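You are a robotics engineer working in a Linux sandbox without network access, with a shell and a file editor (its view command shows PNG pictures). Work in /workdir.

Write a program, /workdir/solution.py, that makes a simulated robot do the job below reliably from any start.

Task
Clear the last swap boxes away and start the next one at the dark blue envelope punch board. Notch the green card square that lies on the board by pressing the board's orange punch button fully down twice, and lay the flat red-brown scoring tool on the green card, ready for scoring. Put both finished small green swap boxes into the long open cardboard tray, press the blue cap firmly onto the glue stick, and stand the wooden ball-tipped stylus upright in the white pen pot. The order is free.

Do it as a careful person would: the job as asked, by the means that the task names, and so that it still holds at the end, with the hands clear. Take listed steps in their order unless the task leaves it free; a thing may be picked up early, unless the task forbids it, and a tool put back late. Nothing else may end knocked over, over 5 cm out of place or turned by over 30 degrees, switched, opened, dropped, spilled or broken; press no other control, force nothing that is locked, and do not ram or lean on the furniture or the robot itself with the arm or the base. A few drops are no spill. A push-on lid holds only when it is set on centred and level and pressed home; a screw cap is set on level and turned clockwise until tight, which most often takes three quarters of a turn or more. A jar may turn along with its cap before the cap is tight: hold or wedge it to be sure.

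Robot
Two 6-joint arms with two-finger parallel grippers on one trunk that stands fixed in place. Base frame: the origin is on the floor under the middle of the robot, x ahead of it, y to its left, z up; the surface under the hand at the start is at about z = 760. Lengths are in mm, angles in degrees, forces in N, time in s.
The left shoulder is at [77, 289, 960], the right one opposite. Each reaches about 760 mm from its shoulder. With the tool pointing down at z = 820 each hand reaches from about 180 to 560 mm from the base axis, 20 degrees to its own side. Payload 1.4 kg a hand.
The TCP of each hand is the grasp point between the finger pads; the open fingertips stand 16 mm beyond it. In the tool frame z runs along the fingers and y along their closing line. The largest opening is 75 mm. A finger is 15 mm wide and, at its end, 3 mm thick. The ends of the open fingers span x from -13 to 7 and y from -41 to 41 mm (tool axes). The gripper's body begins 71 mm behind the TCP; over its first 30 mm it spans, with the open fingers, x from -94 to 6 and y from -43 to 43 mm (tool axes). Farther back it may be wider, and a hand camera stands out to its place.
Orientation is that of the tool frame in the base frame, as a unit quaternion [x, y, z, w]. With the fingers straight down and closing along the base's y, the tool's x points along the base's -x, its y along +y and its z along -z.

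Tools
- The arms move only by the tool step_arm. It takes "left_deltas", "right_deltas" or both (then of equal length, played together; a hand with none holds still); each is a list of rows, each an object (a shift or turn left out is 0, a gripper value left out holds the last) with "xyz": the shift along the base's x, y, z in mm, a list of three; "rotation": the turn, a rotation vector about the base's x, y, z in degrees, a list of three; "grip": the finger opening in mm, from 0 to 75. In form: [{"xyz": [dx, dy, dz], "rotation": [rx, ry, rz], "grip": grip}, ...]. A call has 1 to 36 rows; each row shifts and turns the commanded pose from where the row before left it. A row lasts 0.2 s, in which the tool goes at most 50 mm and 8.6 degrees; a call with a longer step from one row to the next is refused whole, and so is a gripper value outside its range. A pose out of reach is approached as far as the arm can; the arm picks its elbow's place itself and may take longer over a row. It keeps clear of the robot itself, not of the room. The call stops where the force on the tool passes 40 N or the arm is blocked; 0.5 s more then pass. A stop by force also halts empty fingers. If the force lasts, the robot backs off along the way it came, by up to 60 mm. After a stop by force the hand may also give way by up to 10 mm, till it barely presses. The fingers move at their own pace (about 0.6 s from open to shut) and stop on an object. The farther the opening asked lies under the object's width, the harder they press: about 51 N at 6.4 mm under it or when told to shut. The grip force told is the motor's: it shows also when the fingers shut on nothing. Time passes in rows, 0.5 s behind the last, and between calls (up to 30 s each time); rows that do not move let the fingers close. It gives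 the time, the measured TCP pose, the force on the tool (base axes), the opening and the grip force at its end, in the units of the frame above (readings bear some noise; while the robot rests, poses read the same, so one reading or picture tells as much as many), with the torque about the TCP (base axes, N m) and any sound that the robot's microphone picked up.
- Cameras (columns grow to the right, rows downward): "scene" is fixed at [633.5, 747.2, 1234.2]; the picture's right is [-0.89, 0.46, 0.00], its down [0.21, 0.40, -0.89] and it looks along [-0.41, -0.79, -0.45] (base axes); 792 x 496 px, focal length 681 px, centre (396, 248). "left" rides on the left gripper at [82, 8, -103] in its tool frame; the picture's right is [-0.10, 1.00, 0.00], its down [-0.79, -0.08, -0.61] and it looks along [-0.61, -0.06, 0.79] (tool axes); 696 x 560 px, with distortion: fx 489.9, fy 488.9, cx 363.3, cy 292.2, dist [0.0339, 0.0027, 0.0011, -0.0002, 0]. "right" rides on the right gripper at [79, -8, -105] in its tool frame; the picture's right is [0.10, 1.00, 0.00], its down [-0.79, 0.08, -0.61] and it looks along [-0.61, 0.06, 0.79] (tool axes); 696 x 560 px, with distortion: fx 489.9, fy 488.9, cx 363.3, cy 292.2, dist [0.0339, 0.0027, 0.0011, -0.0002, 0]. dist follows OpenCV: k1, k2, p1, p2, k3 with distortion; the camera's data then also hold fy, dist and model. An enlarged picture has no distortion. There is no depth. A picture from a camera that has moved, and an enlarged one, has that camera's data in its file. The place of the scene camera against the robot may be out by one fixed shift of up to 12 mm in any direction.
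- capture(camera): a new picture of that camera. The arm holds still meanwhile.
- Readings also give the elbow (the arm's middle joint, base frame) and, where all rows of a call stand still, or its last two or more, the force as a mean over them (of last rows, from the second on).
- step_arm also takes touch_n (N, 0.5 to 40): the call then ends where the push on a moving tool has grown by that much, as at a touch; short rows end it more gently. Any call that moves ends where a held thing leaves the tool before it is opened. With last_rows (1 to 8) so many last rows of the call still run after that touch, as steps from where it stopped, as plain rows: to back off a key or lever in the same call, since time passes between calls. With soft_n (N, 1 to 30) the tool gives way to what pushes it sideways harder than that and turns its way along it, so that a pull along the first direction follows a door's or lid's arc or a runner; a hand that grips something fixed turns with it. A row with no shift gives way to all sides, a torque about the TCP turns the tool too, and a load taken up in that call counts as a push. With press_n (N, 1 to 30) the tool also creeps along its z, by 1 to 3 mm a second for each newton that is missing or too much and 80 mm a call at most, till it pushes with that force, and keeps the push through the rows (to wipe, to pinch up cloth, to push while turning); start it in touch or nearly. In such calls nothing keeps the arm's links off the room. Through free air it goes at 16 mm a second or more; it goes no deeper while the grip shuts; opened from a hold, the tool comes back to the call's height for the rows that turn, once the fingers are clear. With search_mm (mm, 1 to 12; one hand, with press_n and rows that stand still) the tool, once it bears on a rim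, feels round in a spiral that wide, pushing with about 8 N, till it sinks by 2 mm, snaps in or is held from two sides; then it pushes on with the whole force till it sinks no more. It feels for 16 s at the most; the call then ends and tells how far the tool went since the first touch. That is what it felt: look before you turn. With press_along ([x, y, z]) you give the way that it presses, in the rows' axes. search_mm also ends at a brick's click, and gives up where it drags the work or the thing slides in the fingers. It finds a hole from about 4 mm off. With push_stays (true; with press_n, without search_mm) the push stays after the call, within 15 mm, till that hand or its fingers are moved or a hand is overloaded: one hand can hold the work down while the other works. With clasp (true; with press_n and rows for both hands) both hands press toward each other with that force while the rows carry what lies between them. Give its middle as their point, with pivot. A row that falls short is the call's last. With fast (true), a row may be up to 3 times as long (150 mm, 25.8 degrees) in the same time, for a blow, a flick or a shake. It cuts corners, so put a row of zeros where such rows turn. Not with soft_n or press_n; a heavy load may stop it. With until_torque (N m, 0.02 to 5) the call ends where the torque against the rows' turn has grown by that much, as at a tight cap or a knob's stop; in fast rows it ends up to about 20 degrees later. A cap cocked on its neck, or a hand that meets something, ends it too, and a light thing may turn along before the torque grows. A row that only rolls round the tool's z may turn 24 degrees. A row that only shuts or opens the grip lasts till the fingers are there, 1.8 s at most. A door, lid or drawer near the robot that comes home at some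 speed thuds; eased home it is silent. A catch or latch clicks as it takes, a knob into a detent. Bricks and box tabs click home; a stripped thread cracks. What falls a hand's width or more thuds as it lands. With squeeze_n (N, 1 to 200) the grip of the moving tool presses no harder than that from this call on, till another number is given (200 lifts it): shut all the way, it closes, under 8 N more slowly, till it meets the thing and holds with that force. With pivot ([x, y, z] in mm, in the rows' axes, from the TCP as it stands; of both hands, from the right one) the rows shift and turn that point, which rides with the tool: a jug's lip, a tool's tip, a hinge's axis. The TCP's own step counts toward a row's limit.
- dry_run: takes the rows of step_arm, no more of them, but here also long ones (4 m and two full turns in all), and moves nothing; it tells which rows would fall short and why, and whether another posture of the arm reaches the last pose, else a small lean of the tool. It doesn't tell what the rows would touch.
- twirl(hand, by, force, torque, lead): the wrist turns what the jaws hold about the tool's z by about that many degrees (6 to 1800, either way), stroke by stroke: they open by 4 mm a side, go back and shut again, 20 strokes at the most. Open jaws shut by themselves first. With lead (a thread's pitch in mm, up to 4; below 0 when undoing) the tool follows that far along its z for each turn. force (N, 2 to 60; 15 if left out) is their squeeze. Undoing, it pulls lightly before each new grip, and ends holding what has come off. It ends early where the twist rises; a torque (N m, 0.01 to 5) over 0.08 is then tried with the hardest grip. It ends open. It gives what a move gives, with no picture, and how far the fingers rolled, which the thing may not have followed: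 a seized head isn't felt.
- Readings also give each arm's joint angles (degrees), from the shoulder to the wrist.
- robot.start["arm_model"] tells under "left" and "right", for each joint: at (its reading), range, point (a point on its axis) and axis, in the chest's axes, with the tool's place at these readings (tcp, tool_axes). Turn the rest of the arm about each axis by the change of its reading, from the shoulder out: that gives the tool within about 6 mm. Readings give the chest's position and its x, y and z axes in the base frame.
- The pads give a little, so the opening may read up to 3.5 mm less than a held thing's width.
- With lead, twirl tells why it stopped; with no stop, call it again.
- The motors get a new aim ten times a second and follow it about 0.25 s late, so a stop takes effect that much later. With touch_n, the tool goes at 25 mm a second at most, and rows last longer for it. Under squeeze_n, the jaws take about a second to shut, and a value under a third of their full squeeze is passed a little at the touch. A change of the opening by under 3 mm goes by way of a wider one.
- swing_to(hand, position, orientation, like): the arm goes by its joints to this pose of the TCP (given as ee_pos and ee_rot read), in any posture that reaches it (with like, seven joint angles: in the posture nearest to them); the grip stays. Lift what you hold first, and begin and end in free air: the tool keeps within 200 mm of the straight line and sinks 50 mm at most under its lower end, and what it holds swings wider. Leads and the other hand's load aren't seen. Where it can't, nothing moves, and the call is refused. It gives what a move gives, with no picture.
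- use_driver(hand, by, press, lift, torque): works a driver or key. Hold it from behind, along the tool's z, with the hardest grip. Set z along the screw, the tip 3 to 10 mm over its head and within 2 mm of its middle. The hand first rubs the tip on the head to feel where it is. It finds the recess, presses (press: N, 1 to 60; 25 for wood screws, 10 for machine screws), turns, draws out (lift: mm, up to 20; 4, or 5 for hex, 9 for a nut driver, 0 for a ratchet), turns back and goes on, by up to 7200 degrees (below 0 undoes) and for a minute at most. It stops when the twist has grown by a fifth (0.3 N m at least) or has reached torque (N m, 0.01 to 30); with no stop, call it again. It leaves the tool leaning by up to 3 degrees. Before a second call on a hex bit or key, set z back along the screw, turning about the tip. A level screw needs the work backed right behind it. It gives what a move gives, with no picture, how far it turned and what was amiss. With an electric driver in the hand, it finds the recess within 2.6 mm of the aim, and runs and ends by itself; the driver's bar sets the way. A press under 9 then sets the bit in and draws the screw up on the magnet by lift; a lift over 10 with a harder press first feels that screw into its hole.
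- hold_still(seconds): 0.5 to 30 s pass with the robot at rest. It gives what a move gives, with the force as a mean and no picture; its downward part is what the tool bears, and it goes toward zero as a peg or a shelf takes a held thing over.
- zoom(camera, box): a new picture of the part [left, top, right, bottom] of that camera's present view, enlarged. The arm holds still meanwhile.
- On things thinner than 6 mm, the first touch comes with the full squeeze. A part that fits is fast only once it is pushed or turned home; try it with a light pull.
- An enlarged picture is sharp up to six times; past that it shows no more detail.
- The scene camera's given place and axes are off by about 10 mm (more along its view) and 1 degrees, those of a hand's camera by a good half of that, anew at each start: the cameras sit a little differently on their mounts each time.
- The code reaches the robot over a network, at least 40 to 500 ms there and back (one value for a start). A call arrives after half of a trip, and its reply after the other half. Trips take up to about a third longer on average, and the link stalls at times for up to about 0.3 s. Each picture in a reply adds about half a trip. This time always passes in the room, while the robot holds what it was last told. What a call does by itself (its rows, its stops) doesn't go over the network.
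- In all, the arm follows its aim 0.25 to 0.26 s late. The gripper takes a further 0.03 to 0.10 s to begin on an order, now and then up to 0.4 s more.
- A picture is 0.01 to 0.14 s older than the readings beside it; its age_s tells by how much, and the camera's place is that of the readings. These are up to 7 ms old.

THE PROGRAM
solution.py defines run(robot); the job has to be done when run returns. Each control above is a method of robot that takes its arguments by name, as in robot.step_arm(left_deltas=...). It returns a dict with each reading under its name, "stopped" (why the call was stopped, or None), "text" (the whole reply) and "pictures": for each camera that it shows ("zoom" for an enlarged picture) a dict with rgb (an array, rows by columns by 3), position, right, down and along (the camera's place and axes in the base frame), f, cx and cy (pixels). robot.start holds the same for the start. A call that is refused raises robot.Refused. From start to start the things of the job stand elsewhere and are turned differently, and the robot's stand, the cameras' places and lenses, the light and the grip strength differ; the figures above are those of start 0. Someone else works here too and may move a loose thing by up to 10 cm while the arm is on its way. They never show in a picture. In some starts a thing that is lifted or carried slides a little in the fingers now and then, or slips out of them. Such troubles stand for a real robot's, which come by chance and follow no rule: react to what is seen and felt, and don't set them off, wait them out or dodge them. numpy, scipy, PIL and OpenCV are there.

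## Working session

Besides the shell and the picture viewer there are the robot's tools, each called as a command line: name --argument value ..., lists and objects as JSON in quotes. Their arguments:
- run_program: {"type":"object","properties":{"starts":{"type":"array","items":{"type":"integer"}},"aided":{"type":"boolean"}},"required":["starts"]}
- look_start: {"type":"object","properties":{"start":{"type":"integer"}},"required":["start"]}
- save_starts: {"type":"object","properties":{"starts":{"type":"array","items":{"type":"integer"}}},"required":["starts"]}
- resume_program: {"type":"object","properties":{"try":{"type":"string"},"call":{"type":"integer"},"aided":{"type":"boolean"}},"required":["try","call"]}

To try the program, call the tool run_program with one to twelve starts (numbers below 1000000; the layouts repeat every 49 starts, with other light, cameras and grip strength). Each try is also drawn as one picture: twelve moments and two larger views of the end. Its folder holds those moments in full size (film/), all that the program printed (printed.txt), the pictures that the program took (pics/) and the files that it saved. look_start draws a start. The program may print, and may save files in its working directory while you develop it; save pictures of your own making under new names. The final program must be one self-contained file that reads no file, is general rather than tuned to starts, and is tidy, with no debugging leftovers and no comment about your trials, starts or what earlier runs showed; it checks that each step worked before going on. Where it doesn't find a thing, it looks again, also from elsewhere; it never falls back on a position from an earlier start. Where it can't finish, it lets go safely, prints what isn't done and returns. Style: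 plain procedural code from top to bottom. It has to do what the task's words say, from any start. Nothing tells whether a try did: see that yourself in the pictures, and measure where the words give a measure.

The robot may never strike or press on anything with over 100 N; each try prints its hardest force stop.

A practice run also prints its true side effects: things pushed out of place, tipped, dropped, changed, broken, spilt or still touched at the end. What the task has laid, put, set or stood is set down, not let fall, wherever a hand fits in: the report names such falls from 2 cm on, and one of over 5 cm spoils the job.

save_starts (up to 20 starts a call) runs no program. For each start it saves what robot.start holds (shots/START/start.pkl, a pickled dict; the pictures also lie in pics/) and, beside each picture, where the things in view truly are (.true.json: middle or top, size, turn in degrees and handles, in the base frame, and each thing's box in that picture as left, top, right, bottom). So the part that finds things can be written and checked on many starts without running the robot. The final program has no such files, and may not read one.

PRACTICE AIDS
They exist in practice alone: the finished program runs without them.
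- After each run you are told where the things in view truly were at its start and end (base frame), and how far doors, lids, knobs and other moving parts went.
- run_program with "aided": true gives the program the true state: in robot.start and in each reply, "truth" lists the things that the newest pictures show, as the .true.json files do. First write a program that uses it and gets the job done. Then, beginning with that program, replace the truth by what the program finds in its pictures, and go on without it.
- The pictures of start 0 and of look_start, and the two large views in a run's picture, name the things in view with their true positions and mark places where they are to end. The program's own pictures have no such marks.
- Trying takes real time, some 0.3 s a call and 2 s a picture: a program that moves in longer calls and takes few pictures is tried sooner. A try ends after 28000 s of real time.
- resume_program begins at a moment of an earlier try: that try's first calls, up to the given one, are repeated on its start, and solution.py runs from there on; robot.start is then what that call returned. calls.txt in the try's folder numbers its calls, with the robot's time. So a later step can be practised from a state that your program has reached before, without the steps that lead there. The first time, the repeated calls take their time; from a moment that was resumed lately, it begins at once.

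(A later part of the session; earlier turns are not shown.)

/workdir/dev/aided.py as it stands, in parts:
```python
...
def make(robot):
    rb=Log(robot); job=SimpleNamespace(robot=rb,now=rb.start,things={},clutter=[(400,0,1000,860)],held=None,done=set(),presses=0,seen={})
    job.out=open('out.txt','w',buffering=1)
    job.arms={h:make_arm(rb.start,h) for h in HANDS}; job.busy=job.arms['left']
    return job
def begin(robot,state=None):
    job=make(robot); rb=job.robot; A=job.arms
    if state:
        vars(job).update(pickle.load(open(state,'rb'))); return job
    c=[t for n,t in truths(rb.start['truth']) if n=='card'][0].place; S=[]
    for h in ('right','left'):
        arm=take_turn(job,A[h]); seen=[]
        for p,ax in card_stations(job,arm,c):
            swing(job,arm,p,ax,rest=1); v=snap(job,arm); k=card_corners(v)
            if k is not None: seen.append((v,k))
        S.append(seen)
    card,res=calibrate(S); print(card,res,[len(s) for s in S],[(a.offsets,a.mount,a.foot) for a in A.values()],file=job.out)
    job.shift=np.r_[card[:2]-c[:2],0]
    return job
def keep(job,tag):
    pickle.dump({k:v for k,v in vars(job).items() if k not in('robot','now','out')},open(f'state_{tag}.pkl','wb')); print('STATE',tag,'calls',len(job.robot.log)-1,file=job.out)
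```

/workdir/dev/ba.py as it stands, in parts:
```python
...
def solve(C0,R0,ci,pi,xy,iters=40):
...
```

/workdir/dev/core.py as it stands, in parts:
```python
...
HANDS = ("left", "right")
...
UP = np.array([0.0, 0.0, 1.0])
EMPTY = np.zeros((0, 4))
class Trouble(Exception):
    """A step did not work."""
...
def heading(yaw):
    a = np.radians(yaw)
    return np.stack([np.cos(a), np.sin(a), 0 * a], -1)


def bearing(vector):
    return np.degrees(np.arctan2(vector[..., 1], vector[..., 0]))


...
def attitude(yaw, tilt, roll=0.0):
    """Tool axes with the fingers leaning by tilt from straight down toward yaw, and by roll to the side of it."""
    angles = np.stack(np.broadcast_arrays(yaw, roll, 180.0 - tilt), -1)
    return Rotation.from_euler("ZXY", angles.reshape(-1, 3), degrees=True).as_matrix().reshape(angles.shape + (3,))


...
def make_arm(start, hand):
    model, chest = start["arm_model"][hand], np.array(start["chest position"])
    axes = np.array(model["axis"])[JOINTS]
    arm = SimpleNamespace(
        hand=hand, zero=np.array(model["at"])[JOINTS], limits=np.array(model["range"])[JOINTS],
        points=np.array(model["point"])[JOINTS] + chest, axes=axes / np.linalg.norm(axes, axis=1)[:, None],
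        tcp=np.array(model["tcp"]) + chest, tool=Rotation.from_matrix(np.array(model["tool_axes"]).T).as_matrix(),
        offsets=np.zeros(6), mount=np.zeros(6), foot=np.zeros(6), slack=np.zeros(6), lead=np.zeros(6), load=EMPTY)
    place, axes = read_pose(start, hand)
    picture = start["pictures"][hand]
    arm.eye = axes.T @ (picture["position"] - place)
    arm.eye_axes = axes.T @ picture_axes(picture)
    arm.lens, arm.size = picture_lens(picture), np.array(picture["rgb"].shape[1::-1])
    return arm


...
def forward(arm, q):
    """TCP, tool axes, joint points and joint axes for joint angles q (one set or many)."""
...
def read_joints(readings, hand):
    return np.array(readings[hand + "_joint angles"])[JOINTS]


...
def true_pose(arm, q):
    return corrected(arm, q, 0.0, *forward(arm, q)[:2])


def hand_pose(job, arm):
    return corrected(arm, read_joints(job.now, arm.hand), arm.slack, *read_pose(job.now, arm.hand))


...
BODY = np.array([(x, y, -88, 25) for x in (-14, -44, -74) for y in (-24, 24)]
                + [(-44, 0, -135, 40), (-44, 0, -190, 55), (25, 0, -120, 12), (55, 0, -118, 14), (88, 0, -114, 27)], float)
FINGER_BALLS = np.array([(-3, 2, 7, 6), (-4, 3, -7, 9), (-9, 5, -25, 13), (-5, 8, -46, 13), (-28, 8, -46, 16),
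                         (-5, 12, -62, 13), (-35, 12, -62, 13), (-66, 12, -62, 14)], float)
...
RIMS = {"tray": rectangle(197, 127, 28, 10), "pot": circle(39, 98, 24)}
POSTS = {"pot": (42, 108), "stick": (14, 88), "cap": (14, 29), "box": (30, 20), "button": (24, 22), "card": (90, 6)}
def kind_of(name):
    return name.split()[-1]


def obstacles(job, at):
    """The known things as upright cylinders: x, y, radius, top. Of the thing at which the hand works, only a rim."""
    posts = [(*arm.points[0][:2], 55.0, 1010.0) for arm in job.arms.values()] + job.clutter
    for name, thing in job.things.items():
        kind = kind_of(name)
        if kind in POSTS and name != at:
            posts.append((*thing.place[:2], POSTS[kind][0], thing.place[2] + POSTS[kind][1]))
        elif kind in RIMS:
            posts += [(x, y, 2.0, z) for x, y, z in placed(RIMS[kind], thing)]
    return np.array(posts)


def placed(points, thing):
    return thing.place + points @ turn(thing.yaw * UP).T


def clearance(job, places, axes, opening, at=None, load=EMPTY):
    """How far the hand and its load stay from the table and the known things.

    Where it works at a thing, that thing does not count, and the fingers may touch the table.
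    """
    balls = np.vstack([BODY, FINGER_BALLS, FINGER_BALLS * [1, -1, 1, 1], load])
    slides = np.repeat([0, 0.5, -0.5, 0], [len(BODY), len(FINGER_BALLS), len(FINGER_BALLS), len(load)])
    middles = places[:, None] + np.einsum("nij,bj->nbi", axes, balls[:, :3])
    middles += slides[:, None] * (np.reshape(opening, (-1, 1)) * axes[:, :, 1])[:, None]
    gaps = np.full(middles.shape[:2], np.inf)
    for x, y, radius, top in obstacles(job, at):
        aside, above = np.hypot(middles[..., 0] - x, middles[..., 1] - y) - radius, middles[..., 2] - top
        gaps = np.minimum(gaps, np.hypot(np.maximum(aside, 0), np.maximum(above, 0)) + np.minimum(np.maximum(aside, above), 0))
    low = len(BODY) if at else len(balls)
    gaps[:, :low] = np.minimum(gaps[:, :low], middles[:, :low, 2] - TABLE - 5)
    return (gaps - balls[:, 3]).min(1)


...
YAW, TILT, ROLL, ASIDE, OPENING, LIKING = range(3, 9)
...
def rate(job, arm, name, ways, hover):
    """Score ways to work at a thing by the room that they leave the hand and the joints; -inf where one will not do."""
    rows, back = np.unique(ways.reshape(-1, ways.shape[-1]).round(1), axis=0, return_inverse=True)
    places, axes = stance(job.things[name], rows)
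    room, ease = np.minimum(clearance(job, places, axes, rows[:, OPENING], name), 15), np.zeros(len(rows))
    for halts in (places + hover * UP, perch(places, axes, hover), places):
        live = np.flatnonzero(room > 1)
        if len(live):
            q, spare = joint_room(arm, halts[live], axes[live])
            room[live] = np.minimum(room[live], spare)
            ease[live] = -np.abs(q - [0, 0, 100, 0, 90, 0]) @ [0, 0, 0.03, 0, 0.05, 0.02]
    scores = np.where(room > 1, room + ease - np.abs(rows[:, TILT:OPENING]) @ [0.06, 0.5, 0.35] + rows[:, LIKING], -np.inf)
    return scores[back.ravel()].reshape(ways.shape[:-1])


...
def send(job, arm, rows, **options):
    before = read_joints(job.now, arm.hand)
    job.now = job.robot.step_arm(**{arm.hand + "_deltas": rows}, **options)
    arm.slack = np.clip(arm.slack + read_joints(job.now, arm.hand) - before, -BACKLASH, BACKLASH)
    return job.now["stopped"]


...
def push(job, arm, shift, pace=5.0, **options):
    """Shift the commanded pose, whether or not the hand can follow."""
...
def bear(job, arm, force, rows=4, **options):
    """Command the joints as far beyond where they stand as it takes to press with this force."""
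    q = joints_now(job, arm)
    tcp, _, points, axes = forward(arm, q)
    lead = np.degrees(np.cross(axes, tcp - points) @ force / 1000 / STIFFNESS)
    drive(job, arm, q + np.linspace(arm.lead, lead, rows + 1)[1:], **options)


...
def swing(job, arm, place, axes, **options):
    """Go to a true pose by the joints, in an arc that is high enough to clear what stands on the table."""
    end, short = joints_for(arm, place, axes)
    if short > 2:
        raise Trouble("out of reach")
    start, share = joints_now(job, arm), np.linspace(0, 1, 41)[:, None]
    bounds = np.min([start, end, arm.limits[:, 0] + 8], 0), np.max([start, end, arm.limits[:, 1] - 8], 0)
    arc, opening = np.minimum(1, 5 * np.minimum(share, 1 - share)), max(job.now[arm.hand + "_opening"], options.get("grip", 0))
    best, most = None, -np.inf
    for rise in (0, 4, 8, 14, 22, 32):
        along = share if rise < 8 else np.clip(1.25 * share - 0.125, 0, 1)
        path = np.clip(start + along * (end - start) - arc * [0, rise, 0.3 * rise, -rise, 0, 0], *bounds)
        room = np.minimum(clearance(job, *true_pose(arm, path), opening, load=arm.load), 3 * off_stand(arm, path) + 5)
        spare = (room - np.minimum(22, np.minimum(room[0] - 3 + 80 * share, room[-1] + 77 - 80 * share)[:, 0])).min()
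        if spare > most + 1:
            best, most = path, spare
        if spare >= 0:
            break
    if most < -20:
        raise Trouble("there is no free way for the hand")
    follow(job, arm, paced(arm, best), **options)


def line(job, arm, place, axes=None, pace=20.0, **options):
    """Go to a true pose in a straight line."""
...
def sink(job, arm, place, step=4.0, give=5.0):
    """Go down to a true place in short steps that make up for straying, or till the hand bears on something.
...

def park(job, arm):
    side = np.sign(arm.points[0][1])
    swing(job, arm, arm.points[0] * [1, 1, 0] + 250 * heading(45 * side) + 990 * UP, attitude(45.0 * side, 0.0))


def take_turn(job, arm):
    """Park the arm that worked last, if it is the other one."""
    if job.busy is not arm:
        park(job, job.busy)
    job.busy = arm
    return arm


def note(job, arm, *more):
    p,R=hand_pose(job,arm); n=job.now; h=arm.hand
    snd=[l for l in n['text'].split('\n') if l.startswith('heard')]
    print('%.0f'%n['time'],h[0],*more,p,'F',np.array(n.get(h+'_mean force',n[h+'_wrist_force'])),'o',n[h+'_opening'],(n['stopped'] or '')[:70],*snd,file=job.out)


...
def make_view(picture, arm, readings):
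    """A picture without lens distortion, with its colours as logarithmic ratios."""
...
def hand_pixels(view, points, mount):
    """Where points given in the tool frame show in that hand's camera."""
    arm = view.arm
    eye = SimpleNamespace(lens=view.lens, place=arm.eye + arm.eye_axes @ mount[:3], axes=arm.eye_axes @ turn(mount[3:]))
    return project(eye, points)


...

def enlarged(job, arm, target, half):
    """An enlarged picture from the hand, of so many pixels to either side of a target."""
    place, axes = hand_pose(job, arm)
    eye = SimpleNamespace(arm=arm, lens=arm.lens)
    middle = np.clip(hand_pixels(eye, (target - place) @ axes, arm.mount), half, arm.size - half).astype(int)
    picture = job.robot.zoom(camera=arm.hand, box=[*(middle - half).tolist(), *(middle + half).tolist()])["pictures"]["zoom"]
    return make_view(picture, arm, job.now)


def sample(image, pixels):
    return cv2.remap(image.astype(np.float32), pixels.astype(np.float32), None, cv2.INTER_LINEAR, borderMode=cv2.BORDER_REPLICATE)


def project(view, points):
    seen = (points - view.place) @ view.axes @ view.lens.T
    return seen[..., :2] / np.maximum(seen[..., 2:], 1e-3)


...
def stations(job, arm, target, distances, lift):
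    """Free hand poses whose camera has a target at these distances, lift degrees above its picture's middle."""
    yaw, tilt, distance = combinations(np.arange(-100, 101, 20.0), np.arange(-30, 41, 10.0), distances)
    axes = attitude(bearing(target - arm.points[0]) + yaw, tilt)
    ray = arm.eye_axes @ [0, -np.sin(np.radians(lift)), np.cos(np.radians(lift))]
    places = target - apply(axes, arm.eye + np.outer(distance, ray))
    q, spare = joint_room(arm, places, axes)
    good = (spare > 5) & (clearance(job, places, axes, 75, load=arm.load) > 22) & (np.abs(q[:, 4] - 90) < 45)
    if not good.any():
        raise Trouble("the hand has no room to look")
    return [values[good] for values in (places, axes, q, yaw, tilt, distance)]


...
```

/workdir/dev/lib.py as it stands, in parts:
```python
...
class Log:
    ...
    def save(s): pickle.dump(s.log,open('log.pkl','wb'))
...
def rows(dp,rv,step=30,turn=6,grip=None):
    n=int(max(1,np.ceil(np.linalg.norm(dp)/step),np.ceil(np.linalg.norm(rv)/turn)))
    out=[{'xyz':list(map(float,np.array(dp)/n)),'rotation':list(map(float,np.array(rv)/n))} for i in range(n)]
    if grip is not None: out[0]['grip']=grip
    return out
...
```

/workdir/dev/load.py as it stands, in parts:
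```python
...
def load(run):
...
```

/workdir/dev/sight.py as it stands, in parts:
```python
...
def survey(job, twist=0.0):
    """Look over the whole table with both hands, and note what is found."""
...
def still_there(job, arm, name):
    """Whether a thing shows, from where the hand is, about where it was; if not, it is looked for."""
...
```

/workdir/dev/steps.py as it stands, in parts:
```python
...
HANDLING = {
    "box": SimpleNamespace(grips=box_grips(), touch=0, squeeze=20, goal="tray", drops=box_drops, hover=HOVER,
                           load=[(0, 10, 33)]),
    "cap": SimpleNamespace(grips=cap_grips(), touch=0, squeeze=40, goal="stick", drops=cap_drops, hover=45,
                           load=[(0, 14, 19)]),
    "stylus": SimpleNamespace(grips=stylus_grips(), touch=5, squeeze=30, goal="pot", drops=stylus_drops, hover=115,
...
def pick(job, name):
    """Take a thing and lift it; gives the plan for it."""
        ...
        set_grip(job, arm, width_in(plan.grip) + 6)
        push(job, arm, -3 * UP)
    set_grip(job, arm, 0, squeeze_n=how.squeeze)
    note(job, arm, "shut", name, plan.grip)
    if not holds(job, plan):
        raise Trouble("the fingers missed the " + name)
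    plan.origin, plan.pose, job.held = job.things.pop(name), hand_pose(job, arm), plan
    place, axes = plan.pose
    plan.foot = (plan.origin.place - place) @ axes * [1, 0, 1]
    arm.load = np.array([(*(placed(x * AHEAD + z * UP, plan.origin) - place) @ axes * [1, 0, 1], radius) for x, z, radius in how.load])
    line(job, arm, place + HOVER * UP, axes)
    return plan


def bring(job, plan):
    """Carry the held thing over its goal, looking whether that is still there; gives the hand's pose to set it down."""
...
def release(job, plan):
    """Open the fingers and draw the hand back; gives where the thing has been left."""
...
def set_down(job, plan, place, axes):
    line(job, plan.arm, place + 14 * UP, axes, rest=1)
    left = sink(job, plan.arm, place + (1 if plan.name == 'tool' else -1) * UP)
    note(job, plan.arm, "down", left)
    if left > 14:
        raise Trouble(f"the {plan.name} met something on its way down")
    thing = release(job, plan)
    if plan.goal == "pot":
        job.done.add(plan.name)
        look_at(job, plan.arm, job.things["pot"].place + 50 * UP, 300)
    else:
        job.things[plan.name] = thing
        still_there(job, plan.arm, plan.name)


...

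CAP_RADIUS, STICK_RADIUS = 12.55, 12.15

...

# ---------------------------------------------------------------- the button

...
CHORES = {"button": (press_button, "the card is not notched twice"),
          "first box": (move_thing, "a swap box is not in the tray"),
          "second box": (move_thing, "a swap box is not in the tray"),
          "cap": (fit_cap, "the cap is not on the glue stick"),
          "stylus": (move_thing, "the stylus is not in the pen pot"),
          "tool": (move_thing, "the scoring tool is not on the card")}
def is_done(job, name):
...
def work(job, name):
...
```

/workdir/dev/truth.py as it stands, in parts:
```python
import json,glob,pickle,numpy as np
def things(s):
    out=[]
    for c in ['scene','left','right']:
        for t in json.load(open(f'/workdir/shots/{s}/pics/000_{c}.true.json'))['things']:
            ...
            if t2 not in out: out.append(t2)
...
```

```bash
cd /workdir && python3 - <<'E'
s=open('dev/core.py').read()
s=s.replace('''lead=np.zeros(6), load=EMPTY)''','''lead=np.zeros(6), load=EMPTY,
        parked=False)''')
a=s.index('def obstacles(job, at)'); b=s.index('def placed(')
s=s[:a]+'''def obstacles(job, arm, at):
    """What is in the hand's way, as upright cylinders: x, y, radius, top.

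    Of the thing at which it is to work only a rim counts, and the other arm will have made room by then.
    """
    posts = [(*one.points[0][:2], 55.0, 1010.0) for one in job.arms.values()] + job.clutter
    for name, thing in job.things.items():
        kind = kind_of(name)
        if kind in POSTS and name != at:
            posts.append((*thing.place[:2], POSTS[kind][0], thing.place[2] + POSTS[kind][1]))
        elif kind in RIMS:
            posts += [(x, y, 2.0, z) for x, y, z in placed(RIMS[kind], thing)]
    if not at:
        place, axes, points, _ = forward(other_arm(job, arm), read_joints(job.now, other_arm(job, arm).hand))
        parts = np.vstack([np.linspace(points[2], points[3], 5), place + BODY[:, :3] @ axes.T, place])
        posts += [(x, y, 50.0, 2000.0) for x, y, _ in parts]
    return np.array(posts)


def other_arm(job, arm):
    return job.arms["left" if arm.hand == "right" else "right"]


'''+s[b:]
s=s.replace('''def clearance(job, places, axes, opening, at=None, load=EMPTY):''','''def clearance(job, arm, places, axes, opening, at=None):''')
s=s.replace('''    balls = np.vstack([BODY, FINGER_BALLS, FINGER_BALLS * [1, -1, 1, 1], load])''','''    load = EMPTY if at else arm.load
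    balls = np.vstack([BODY, FINGER_BALLS, FINGER_BALLS * [1, -1, 1, 1], load])''')
s=s.replace("in obstacles(job, at):","in obstacles(job, arm, at):")
s=s.replace("clearance(job, places, axes, rows[:, OPENING], name)","clearance(job, arm, places, axes, rows[:, OPENING], name)")
s=s.replace("clearance(job, *true_pose(arm, path), opening, load=arm.load)","clearance(job, arm, *true_pose(arm, path), opening)")
s=s.replace("clearance(job, places, axes, 75, load=arm.load)","clearance(job, arm, places, axes, 75)")
s=s.replace('''    before = read_joints(job.now, arm.hand)
''','''    before, arm.parked = read_joints(job.now, arm.hand), False
''')
a=s.index('def park('); b=s.index('def note(')
s=s[:a]+'''def park(job, arm):
    side = np.sign(arm.points[0][1])
    if not arm.parked:
        swing(job, arm, arm.points[0] * [1, 1, 0] + 250 * heading(60 * side) + 990 * UP, attitude(60.0 * side, 0.0))
    arm.parked = True


def take_turn(job, arm):
    """Clear the other arm out of the way of this one."""
    park(job, other_arm(job, arm))
    job.busy = arm
    return arm


'''+s[b:]
open('dev/core.py','w').write(s)

s=open('dev/steps.py').read()
s=s.replace('''    plan.foot = (plan.origin.place - place) @ axes * [1, 0, 1]
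''','''    plan.foot = (plan.origin.place - place) @ axes * [1, 0, 1]
    plan.grip = np.r_[-attitude(*plan.grip[YAW:ASIDE]) @ plan.foot, plan.grip[YAW:]]
''')
s=s.replace("left = sink(job, plan.arm, place + (1 if plan.name == 'tool' else -1) * UP)","left = sink(job, plan.arm, place + 0.5 * HANDLING[kind_of(plan.name)].touch * UP)")
a=s.index('CAP_RADIUS, STICK_RADIUS'); b=s.index('# ---------------------------------------------------------------- the button')
s=s[:a]+'''CAP_RADIUS, NECK_RADIUS = 12.6, 10.3


def watch_from_the_side(job, holder, target):
    """Bring the other hand to where its camera sees a target across the holder's line of sight."""
    arm = other_arm(job, holder)
    places, axes, _, _, _, far = stations(job, arm, target, np.arange(230, 420, 30.0), 16.0)
    sights = (target - places - axes @ arm.eye) / far[:, None]
    across = np.abs(sights @ hand_pose(job, holder)[1][:, 1])
    best = np.argmax(across - 0.001 * far)
    swing(job, arm, places[best], axes[best], rest=1, grip=75)
    note(job, arm, "side", across[best], far[best], sights[best])


def upright_axis(views, middle, radius, heights):
    """Where an upright cylinder near that middle stands, from its outline at these heights in two pictures."""
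    for reach in (6.0, 2.0):
        steps, normals, offsets = np.arange(-reach, reach, 0.05), [], []
        for view in views:
            across, edges = heading(bearing(middle - view.place) + 90), 1.0
            for side in (-radius, radius):
                strip = sample(view.rgb, project(view, middle + (side + steps[:, None]) * across + heights[:, None, None] * UP))
                rise = np.gradient(cv2.GaussianBlur(np.log(strip + 10), (0, 0), 2), axis=1)
                edges *= 0.002 + cv2.GaussianBlur(np.linalg.norm(rise, axis=2), (0, 0), 2 * reach).mean(0)
            normals.append(across)
            offsets.append(steps[np.argmax(edges)])
        middle = middle + np.linalg.solve([*normals, UP], [*offsets, 0])
    return middle


def cap_offset(job, plan):
    """How far the stick's neck stands beside the held cap, from an enlarged picture of each hand."""
    place, axes = hand_pose(job, plan.arm)
    cap, stick = place + axes @ plan.foot, job.things["stick"]
    views = [enlarged(job, arm, (cap + stick.place + 72 * UP) / 2, 30.0) for arm in job.arms.values()]
    cap = upright_axis(views, cap, CAP_RADIUS, np.linspace(1.5, 6, 20))
    stick.place = upright_axis(views, stick.place, NECK_RADIUS, np.linspace(64, 74, 40))
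    note(job, plan.arm, "cap in hand", (cap - place) @ axes, plan.foot, "cap", cap, "stick", stick.place)
    return (stick.place - cap) * [1, 1, 0]


def heard(job, sound):
    return sound in job.now["text"].partition("heard:")[2]


def fit_cap(job, name):
    """Lower the cap over the stick's neck, aiming anew where it lands on the rim, and press it till it snaps home."""
    plan = pick(job, name)
    arm, (seat, axes) = plan.arm, bring(job, plan)
    if plan.goal != "stick":
        return set_down(job, plan, seat, axes)
    watch_from_the_side(job, arm, job.things["stick"].place + 80 * UP)
    for _ in range(12):
        line(job, arm, seat + 36 * UP, axes, pace=10, rest=1)
        offset = cap_offset(job, plan)
        seat[:2] = (hand_pose(job, arm)[0] + offset)[:2]
        if np.linalg.norm(offset) < 5:
            sink(job, arm, seat + 23 * UP)
            note(job, arm, "aim", hand_pose(job, arm)[0] - seat)
            push(job, arm, (seat[2] + 7 - hand_pose(job, arm)[0][2]) * UP, pace=3, rest=1)
            note(job, arm, "peck", hand_pose(job, arm)[0] - seat)
            if hand_pose(job, arm)[0][2] < seat[2] + 13.5:
                break
        line(job, arm, seat + 46 * UP, axes, pace=12)
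    else:
        raise Trouble("the cap does not go over the stick's neck")
    sink(job, arm, seat + UP)
    for force in (4, 8, 12, 15, 18, 21, 24, 27, 30):
        if heard(job, "snap"):
            break
        bear(job, arm, 0.5 * (seat - hand_pose(job, arm)[0]) * [1, 1, 0] - force * UP, rest=2)
        note(job, arm, "press", force, hand_pose(job, arm)[0] - seat)
    snapped = heard(job, "snap")
    bear(job, arm, -UP)
    note(job, arm, "eased", hand_pose(job, arm)[0] - seat)
    job.things[name] = release(job, plan)
    job.things["stick"].place[:2] = job.things[name].place[:2]
    still_there(job, arm, name)
    if snapped:
        job.done.add(name)


'''+s[b:]
open('dev/steps.py','w').write(s)
s=open('dev/core.py').read()
a=s.index('def enlarged'); b=s.index('def sample')
s=s[:a]+'''def enlarged(job, arm, target, size):
    """An enlarged picture from the hand, of so many mm to either side of a target."""
    place, axes = hand_pose(job, arm)
    half = int(arm.lens[0, 0] * size / np.linalg.norm(target - place - axes @ arm.eye))
    middle = hand_pixels(SimpleNamespace(arm=arm, lens=arm.lens), (target - place) @ axes, arm.mount)
    middle = np.clip(middle, half, arm.size - half).astype(int)
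    picture = job.robot.zoom(camera=arm.hand, box=[*(middle - half).tolist(), *(middle + half).tolist()])["pictures"]["zoom"]
    return make_view(picture, arm, job.now)


'''+s[b:]
open('dev/core.py','w').write(s)
s=open('dev/aided.py').read()
s=s.replace("vars(job).update(pickle.load(open(state,'rb'))); return job","vars(job).update(pickle.load(open(state,'rb')))\n        for a in job.arms.values(): a.parked=False\n        return job")
open('dev/aided.py','w').write(s)
E
cat > solution.py <<'E'
import sys; sys.path.insert(0,'/workdir/dev')
from aided import *
def run(robot):
    job=begin(robot,'/workdir/runs/026_start1/state_survey.pkl')
    try:
        fit_cap(job,'cap'); print(job.done,file=job.out)
    except Exception:
        traceback.print_exc(file=job.out)
    finally:
        pickle.dump((job.arms,job.shift),open('arms.pkl','wb')); job.robot.save()
E
sed -n 52,58p runs/026_start1/calls.txt | cut -c1-200
```

```text
52 92.4 s capture
53 92.5 s capture
54 95.9 s step_arm
55 96.0 s capture
56 96.2 s capture
57 98.7 s step_arm
58 98.8 s capture
```

resume_program --try "026_start1" --call 65 --aided true

```text
start 1: the program crashed; ended at 104 s after 0 calls; force stops 0; side effects: none; picture: runs/027_start1/film.png
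truly, at the start (base frame, mm): orange punch button middle [399.0, 50.0, 787.0], slid to -0.0 (shut 0.0, open 8.0); swap box middle [549.0, 215.0, 773.0], turned -90.0 degrees; cardboard tray top [339.0, 327.0, 764.0], turned 48.0 degrees; swap box middle [549.0, 125.0, 773.0], turned -90.0 degrees; glue stick middle [549.0, 15.0, 804.0], turned -90.0 degrees; scoring tool middle [321.0, -171.0, 763.0], turned -46.0 degrees; card square middle [335.0, 50.0, 768.0]; ball stylus middle [345.0, -312.0, 764.0], turned -28.0 degrees; pen pot top [440.0, -145.0, 764.0], turned -90.0 degrees; pen pot middle [440.0, -145.0, 809.0], turned -90.0 degrees; cardboard tray middle [339.0, 327.0, 774.0], turned 48.0 degrees; envelope punch board middle [341.0, 49.0, 771.0], turned -90.0 degrees; glue stick cap middle [550.0, -70.0, 778.0], turned -90.0 degrees; card square middle [554.0, 386.0, 763.0]; circle punch lever middle [547.0, -276.0, 802.0], turned to -0.0 degrees (shut 0.0, open 7.0); circle punch middle [553.0, -275.0, 775.0], turned -86.0 degrees
truly, at the end (base frame, mm): orange punch button middle [399.0, 50.0, 787.0], slid to -0.0 (shut 0.0, open 8.0); swap box middle [549.0, 215.0, 773.0], turned -90.0 degrees; cardboard tray top [339.0, 327.0, 764.0], turned 48.0 degrees; swap box middle [549.0, 125.0, 773.0], turned -90.0 degrees; glue stick middle [549.0, 15.0, 804.0], turned -90.0 degrees; scoring tool middle [321.0, -171.0, 763.0], turned -46.0 degrees; card square middle [335.0, 50.0, 768.0]; ball stylus middle [345.0, -312.0, 764.0], turned -28.0 degrees; pen pot top [440.0, -145.0, 764.0], turned -90.0 degrees; heart punch lever middle [554.0, -385.0, 803.0], turned to -0.0 degrees (shut 0.0, open 7.0); circle punch lever middle [547.0, -276.0, 802.0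], turned to -0.0 degrees (shut 0.0, open 7.0); cardboard tray middle [339.0, 327.0, 774.0], turned 48.0 degrees; flower embosser lever middle [563.0, -501.0, 808.0], turned to -0.0 degrees (shut 0.0, open 7.0); heart punch middle [558.0, -385.0, 775.0], turned -95.0 degrees; circle punch middle [553.0, -275.0, 775.0], turned -86.0 degrees; pen pot middle [440.0, -145.0, 809.0], turned -90.0 degrees
truly, parts that move: orange punch button slides from 0 (shut) to 8 (open) mm: -0 at the start, -0 to -0 on the way, -0 at the end; circle punch lever turns from 0 (shut) to 7 (open) degrees: -0 at the start, -0 to -0 on the way, -0 at the end; kitchen scale tare button slides from 0 (shut) to 2 (open) mm: -0 at the start, -0 to -0 on the way, -0 at the end; heart punch lever turns from 0 (shut) to 7 (open) degrees: -0 at the start, -0 to -0 on the way, -0 at the end; flower embosser lever turns from 0 (shut) to 7 (open) degrees: -0 at the start, -0 to -0 on the way, -0 at the end
Traceback (most recent call last):
  File "solution.py", line 4, in run
    job=begin(robot,'/workdir/runs/026_start1/state_survey.pkl')
  File "/workdir/dev/aided.py", line 52, in begin
    job=make(robot); rb=job.robot; A=job.arms
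  File "/workdir/dev/aided.py", line 49, in make
    job.arms={h:make_arm(rb.start,h) for h in HANDS}; job.busy=job.arms['left']
                ~~~~~~~~^^^^^^^^^^^^
  File "/workdir/dev/core.py", line 79, in make_arm
    picture = start["pictures"][hand]
              ~~~~~~~~~~~~~~~~~^^^^^^
KeyError: 'left'
```

```bash
cd /workdir; sed -n 64,67p runs/026_start1/calls.txt; cut -c1-200 runs/027*/out.txt
```

```text
64 104.6 s capture
65 104.7 s capture
66 106.9 s step_arm
67 111.7 s step_arm
```

```bash
cd /workdir && python3 - <<'E'
s=open('dev/aided.py').read()
s=s.replace("    job.arms={h:make_arm(rb.start,h) for h in HANDS}; job.busy=job.arms['left']\n    return job","    return job")
s=s.replace("    job=make(robot); rb=job.robot; A=job.arms\n","    job=make(robot); rb=job.robot\n")
s=s.replace("        for a in job.arms.values(): a.parked=False\n        return job","        for a in job.arms.values(): a.parked=getattr(a,'parked',False)\n        job.now=rb.hold_still(seconds=0.5); return job\n    A=job.arms={h:make_arm(rb.start,h) for h in HANDS}; job.busy=A['left']")
open('dev/aided.py','w').write(s)
E
```

```text
(no output)
```

resume_program --try "026_start1" --call 65 --aided true

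```text
start 1: the program ran to its end; ended at 158 s after 36 calls; force stops 0; side effects: none; picture: runs/028_start1/film.png
truly, at the start (base frame, mm): orange punch button middle [399.0, 50.0, 787.0], slid to -0.0 (shut 0.0, open 8.0); swap box middle [549.0, 215.0, 773.0], turned -90.0 degrees; cardboard tray top [339.0, 327.0, 764.0], turned 48.0 degrees; swap box middle [549.0, 125.0, 773.0], turned -90.0 degrees; glue stick middle [549.0, 15.0, 804.0], turned -90.0 degrees; scoring tool middle [321.0, -171.0, 763.0], turned -46.0 degrees; card square middle [335.0, 50.0, 768.0]; ball stylus middle [345.0, -312.0, 764.0], turned -28.0 degrees; pen pot top [440.0, -145.0, 764.0], turned -90.0 degrees; pen pot middle [440.0, -145.0, 809.0], turned -90.0 degrees; cardboard tray middle [339.0, 327.0, 774.0], turned 48.0 degrees; envelope punch board middle [341.0, 49.0, 771.0], turned -90.0 degrees; glue stick cap middle [550.0, -70.0, 778.0], turned -90.0 degrees; card square middle [554.0, 386.0, 763.0]; circle punch lever middle [547.0, -276.0, 802.0], turned to -0.0 degrees (shut 0.0, open 7.0); circle punch middle [553.0, -275.0, 775.0], turned -86.0 degrees
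truly, at the end (base frame, mm): orange punch button middle [399.0, 50.0, 787.0], slid to -0.0 (shut 0.0, open 8.0); swap box middle [549.0, 215.0, 773.0], turned -90.0 degrees; cardboard tray top [339.0, 327.0, 764.0], turned 48.0 degrees; swap box middle [549.0, 125.0, 773.0], turned -90.0 degrees; glue stick middle [549.0, 15.0, 804.0], turned -90.0 degrees; scoring tool middle [321.0, -171.0, 763.0], turned -46.0 degrees; card square middle [335.0, 50.0, 768.0]; ball stylus middle [345.0, -312.0, 764.0], turned -28.0 degrees; pen pot top [440.0, -145.0, 764.0], turned -90.0 degrees; glue stick cap middle [549.0, 15.0, 838.0], turned -48.0 degrees; pen pot middle [440.0, -145.0, 809.0], turned -90.0 degrees; grid paper pad middle [649.0, 35.0, 762.0], turned -86.0 degrees; envelope punch board middle [341.0, 49.0, 771.0], turned -90.0 degrees; web address sign middle [760.0, 50.0, 764.0]; circle punch lever middle [547.0, -276.0, 802.0], turned to -0.0 degrees (shut 0.0, open 7.0); circle punch middle [553.0, -275.0, 775.0], turned -86.0 degrees
truly, parts that move: orange punch button slides from 0 (shut) to 8 (open) mm: -0 at the start, -0 to -0 on the way, -0 at the end; circle punch lever turns from 0 (shut) to 7 (open) degrees: -0 at the start, -0 to -0 on the way, -0 at the end; heart punch lever turns from 0 (shut) to 7 (open) degrees: -0 at the start, -0 to -0 on the way, -0 at the end; flower embosser lever turns from 0 (shut) to 7 (open) degrees: -0 at the start, -0 to -0 on the way, -0 at the end
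```

```bash
cd /workdir; cut -c1-200 runs/028*/out.txt
```

```text
123 r at cap 0.9790997494607154 [543.6 -69.  791.5] F [-0.3  2.3  1.4] o 41.2 
125 r shut cap [ -5.4   1.   26.5 350.   33.    0.    0.   41.5   0. ] [543.4 -70.  789.7] F [1.  1.2 1.2] o 24.6 
137 l side 0.8559635181371444 290.0 [ 0.3 -0.8 -0.5] [507.8 137.  952.9] F [-5.3  0.4 -1.6] o 75.0 
138 r cap in hand [ 6.8  0.7 26.2] [ 9.4  0.  24.6] cap [547.6  17.5 860.1] stick [549.5  14.5 764. ] [540.8  12.6 885.9] F [-0.9  0.1  1.6] o 24.5 
142 r aim [ 0.1 -0.4 23.8] [542.9   9.2 873.5] F [-3.1 -2.   0.6] o 24.5 
144 r peck [ 1.2 -0.   9.3] [543.9   9.6 859. ] F [0.2 0.2 1. ] o 24.5 
148 r press 4 [-0.5 -1.1 -0.3] [542.3   8.5 849.5] F [2.6 1.7 3.8] o 24.5 
150 r press 8 [-0.9 -0.8 -1.6] [541.8   8.8 848.1] F [-2.8 -1.8  6.7] o 24.5 
152 r press 12 [-1.4 -1.6 -3.9] [541.3   8.  845.8] F [-3.2 -1.9 10. ] o 24.5  heard: snap
153 r eased [ 0.6 -0.4 -0.5] [543.3   9.2 849.2] F [-2.6 -1.3  1.8] o 24.5 
   moved cap [547.8  12.  823.5] [548.1  14.9 824. ] 40.019543739581 0.0
{'cap'}
```

```bash
cd /workdir && cat > solution.py <<'E'
import sys; sys.path.insert(0,'/workdir/dev')
from aided import *
def run(robot):
    job=begin(robot)
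    try:
        survey(job); keep(job,'survey')
        for name in CHORES:
            work(job,name); print('==',name,is_done(job,name),file=job.out); keep(job,kind_of(name))
        survey(job); print({n:bool(is_done(job,n)) for n in CHORES},file=job.out)
        park(job,job.busy)
    except Exception:
        traceback.print_exc(file=job.out)
    finally:
        pickle.dump((job.arms,job.shift),open('arms.pkl','wb')); job.robot.save()
E
python3 - <<'E'
import sys; sys.path.insert(0,'/workdir/dev')
from truth import things
for s in range(39):
    T={t['name']:t for t in things(s) if 'centre' in t and not(t['name']=='card square' and t['centre'][2]<766)}
    f=lambda n:'%d,%d/%d'%(*T[n]['centre'][:2],T[n].get('yaw',0)) if n in T else '?'
    print(s,f('card square')[:-2],'tool',f('scoring tool'),'sty',f('ball stylus'),'pot',f('pen pot').split('/')[0],'tray',f('cardboard tray'),end=' | ' if s%2==0 else '\n')
E
```

```text
0 335,0 tool 320,-229/64 sty 353,-328/165 pot 440,-195 tray 340,325/2 | 1 335,50 tool 321,-171/-46 sty 345,-312/-28 pot 440,-145 tray 339,327/48
2 335,0 tool 300,-249/136 sty 395,-406/-166 pot 440,-195 tray 301,285/-101 | 3 335,50 tool 218,-155/96 sty 323,-248/175 pot 416,-164 tray 354,415/-91
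4 385,100 tool 371,-116/-80 sty 455,-231/-143 pot 490,-116 tray 348,472/6 | 5 385,100 tool 283,-154/-135 sty 391,-316/144 pot 490,-95 tray 398,390/-128
6 385,50 tool 336,-235/160 sty 475,-377/-94 pot 490,-145 tray 309,314/-95 | 7 385,50 tool 318,-228/-126 sty 448,-280/35 pot 466,-171 tray 364,412/-128
8 335,50 tool 250,-213/-100 sty 427,-299/144 pot 351,-176 tray 329,349/133 | 9 335,50 tool 340,-168/104 sty 474,-328/95 pot 439,-183 tray 373,297/-91
10 335,50 tool 263,-245/-81 sty 316,-237/89 pot 440,-145 tray 310,357/-21 | 11 285,50 tool 271,-174/-112 sty 224,-261/165 pot 390,-145 tray 293,332/-121
12 335,50 tool 248,-163/127 sty 335,-303/19 pot 440,-145 tray 307,309/141 | 13 335,50 tool 280,-180/-130 sty 317,-267/21 pot 391,-156 tray 323,321/-135
14 335,0 tool 350,-222/-117 sty 401,-371/-166 pot 440,-195 tray 344,319/-119 | 15 385,50 tool 360,-186/58 sty 458,-300/13 pot 490,-145 tray 397,434/147
16 385,50 tool 365,-226/-19 sty 483,-306/120 pot 490,-145 tray 361,386/117 | 17 285,50 tool 286,-170/59 sty 384,-250/31 pot 390,-145 tray 315,321/105
18 335,100 tool 289,-134/22 sty 278,-209/-28 pot 440,-95 tray 294,383/-156 | 19 335,100 tool 259,-142/157 sty 425,-290/-65 pot 440,-95 tray 358,394/-73
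20 385,50 tool 383,-184/86 sty 455,-316/34 pot 490,-145 tray 389,346/-30 | 21 335,50 tool 245,-171/-168 sty 379,-255/-134 pot 440,-145 tray 299,324/142
22 335,0 tool 249,-210/-175 sty 419,-341/60 pot 398,-219 tray 305,287/159 | 23 335,100 tool 245,-155/159 sty 327,-296/-144 pot 440,-95 tray 354,464/125
24 335,50 tool 341,-247/-100 sty 396,-363/-178 pot 440,-145 tray 327,397/6 | 25 385,50 tool 305,-142/-178 sty 355,-308/128 pot 490,-145 tray 333,333/-124
26 385,100 tool 277,-107/96 sty 427,-294/42 pot 480,-152 tray 381,368/-96 | 27 385,0 tool 376,-238/-55 sty 418,-322/171 pot 483,-243 tray 337,250/-154
28 335,50 tool 261,-217/98 sty 381,-272/-43 pot 339,-178 tray 304,402/-20 | 29 285,50 tool 262,-180/76 sty 385,-276/57 pot 369,-142 tray 284,294/-7
30 385,50 tool 317,-255/-167 sty 472,-258/13 pot 400,-156 tray 403,324/166 | 31 285,50 tool 221,-225/45 sty 333,-321/-155 pot 390,-145 tray 301,312/-36
32 285,100 tool 255,-160/-161 sty 377,-328/54 pot 390,-95 tray 292,386/-110 | 33 335,50 tool 250,-218/-151 sty 435,-223/-7 pot 407,-152 tray 300,334/-108
34 335,50 tool 213,-185/-96 sty 444,-280/44 pot 362,-179 tray 296,332/-174 | 35 335,100 tool 268,-178/-149 sty 358,-288/12 pot 409,-105 tray 305,348/24
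36 335,0 tool 277,-253/127 sty 444,-418/133 pot 440,-195 tray 298,281/138 | 37 385,100 tool 340,-141/-25 sty 356,-257/-110 pot 490,-95 tray 409,463/-170
38 285,50 tool 237,-142/-16 sty 278,-261/-145 pot 380,-155 tray 299,387/113 | 
```

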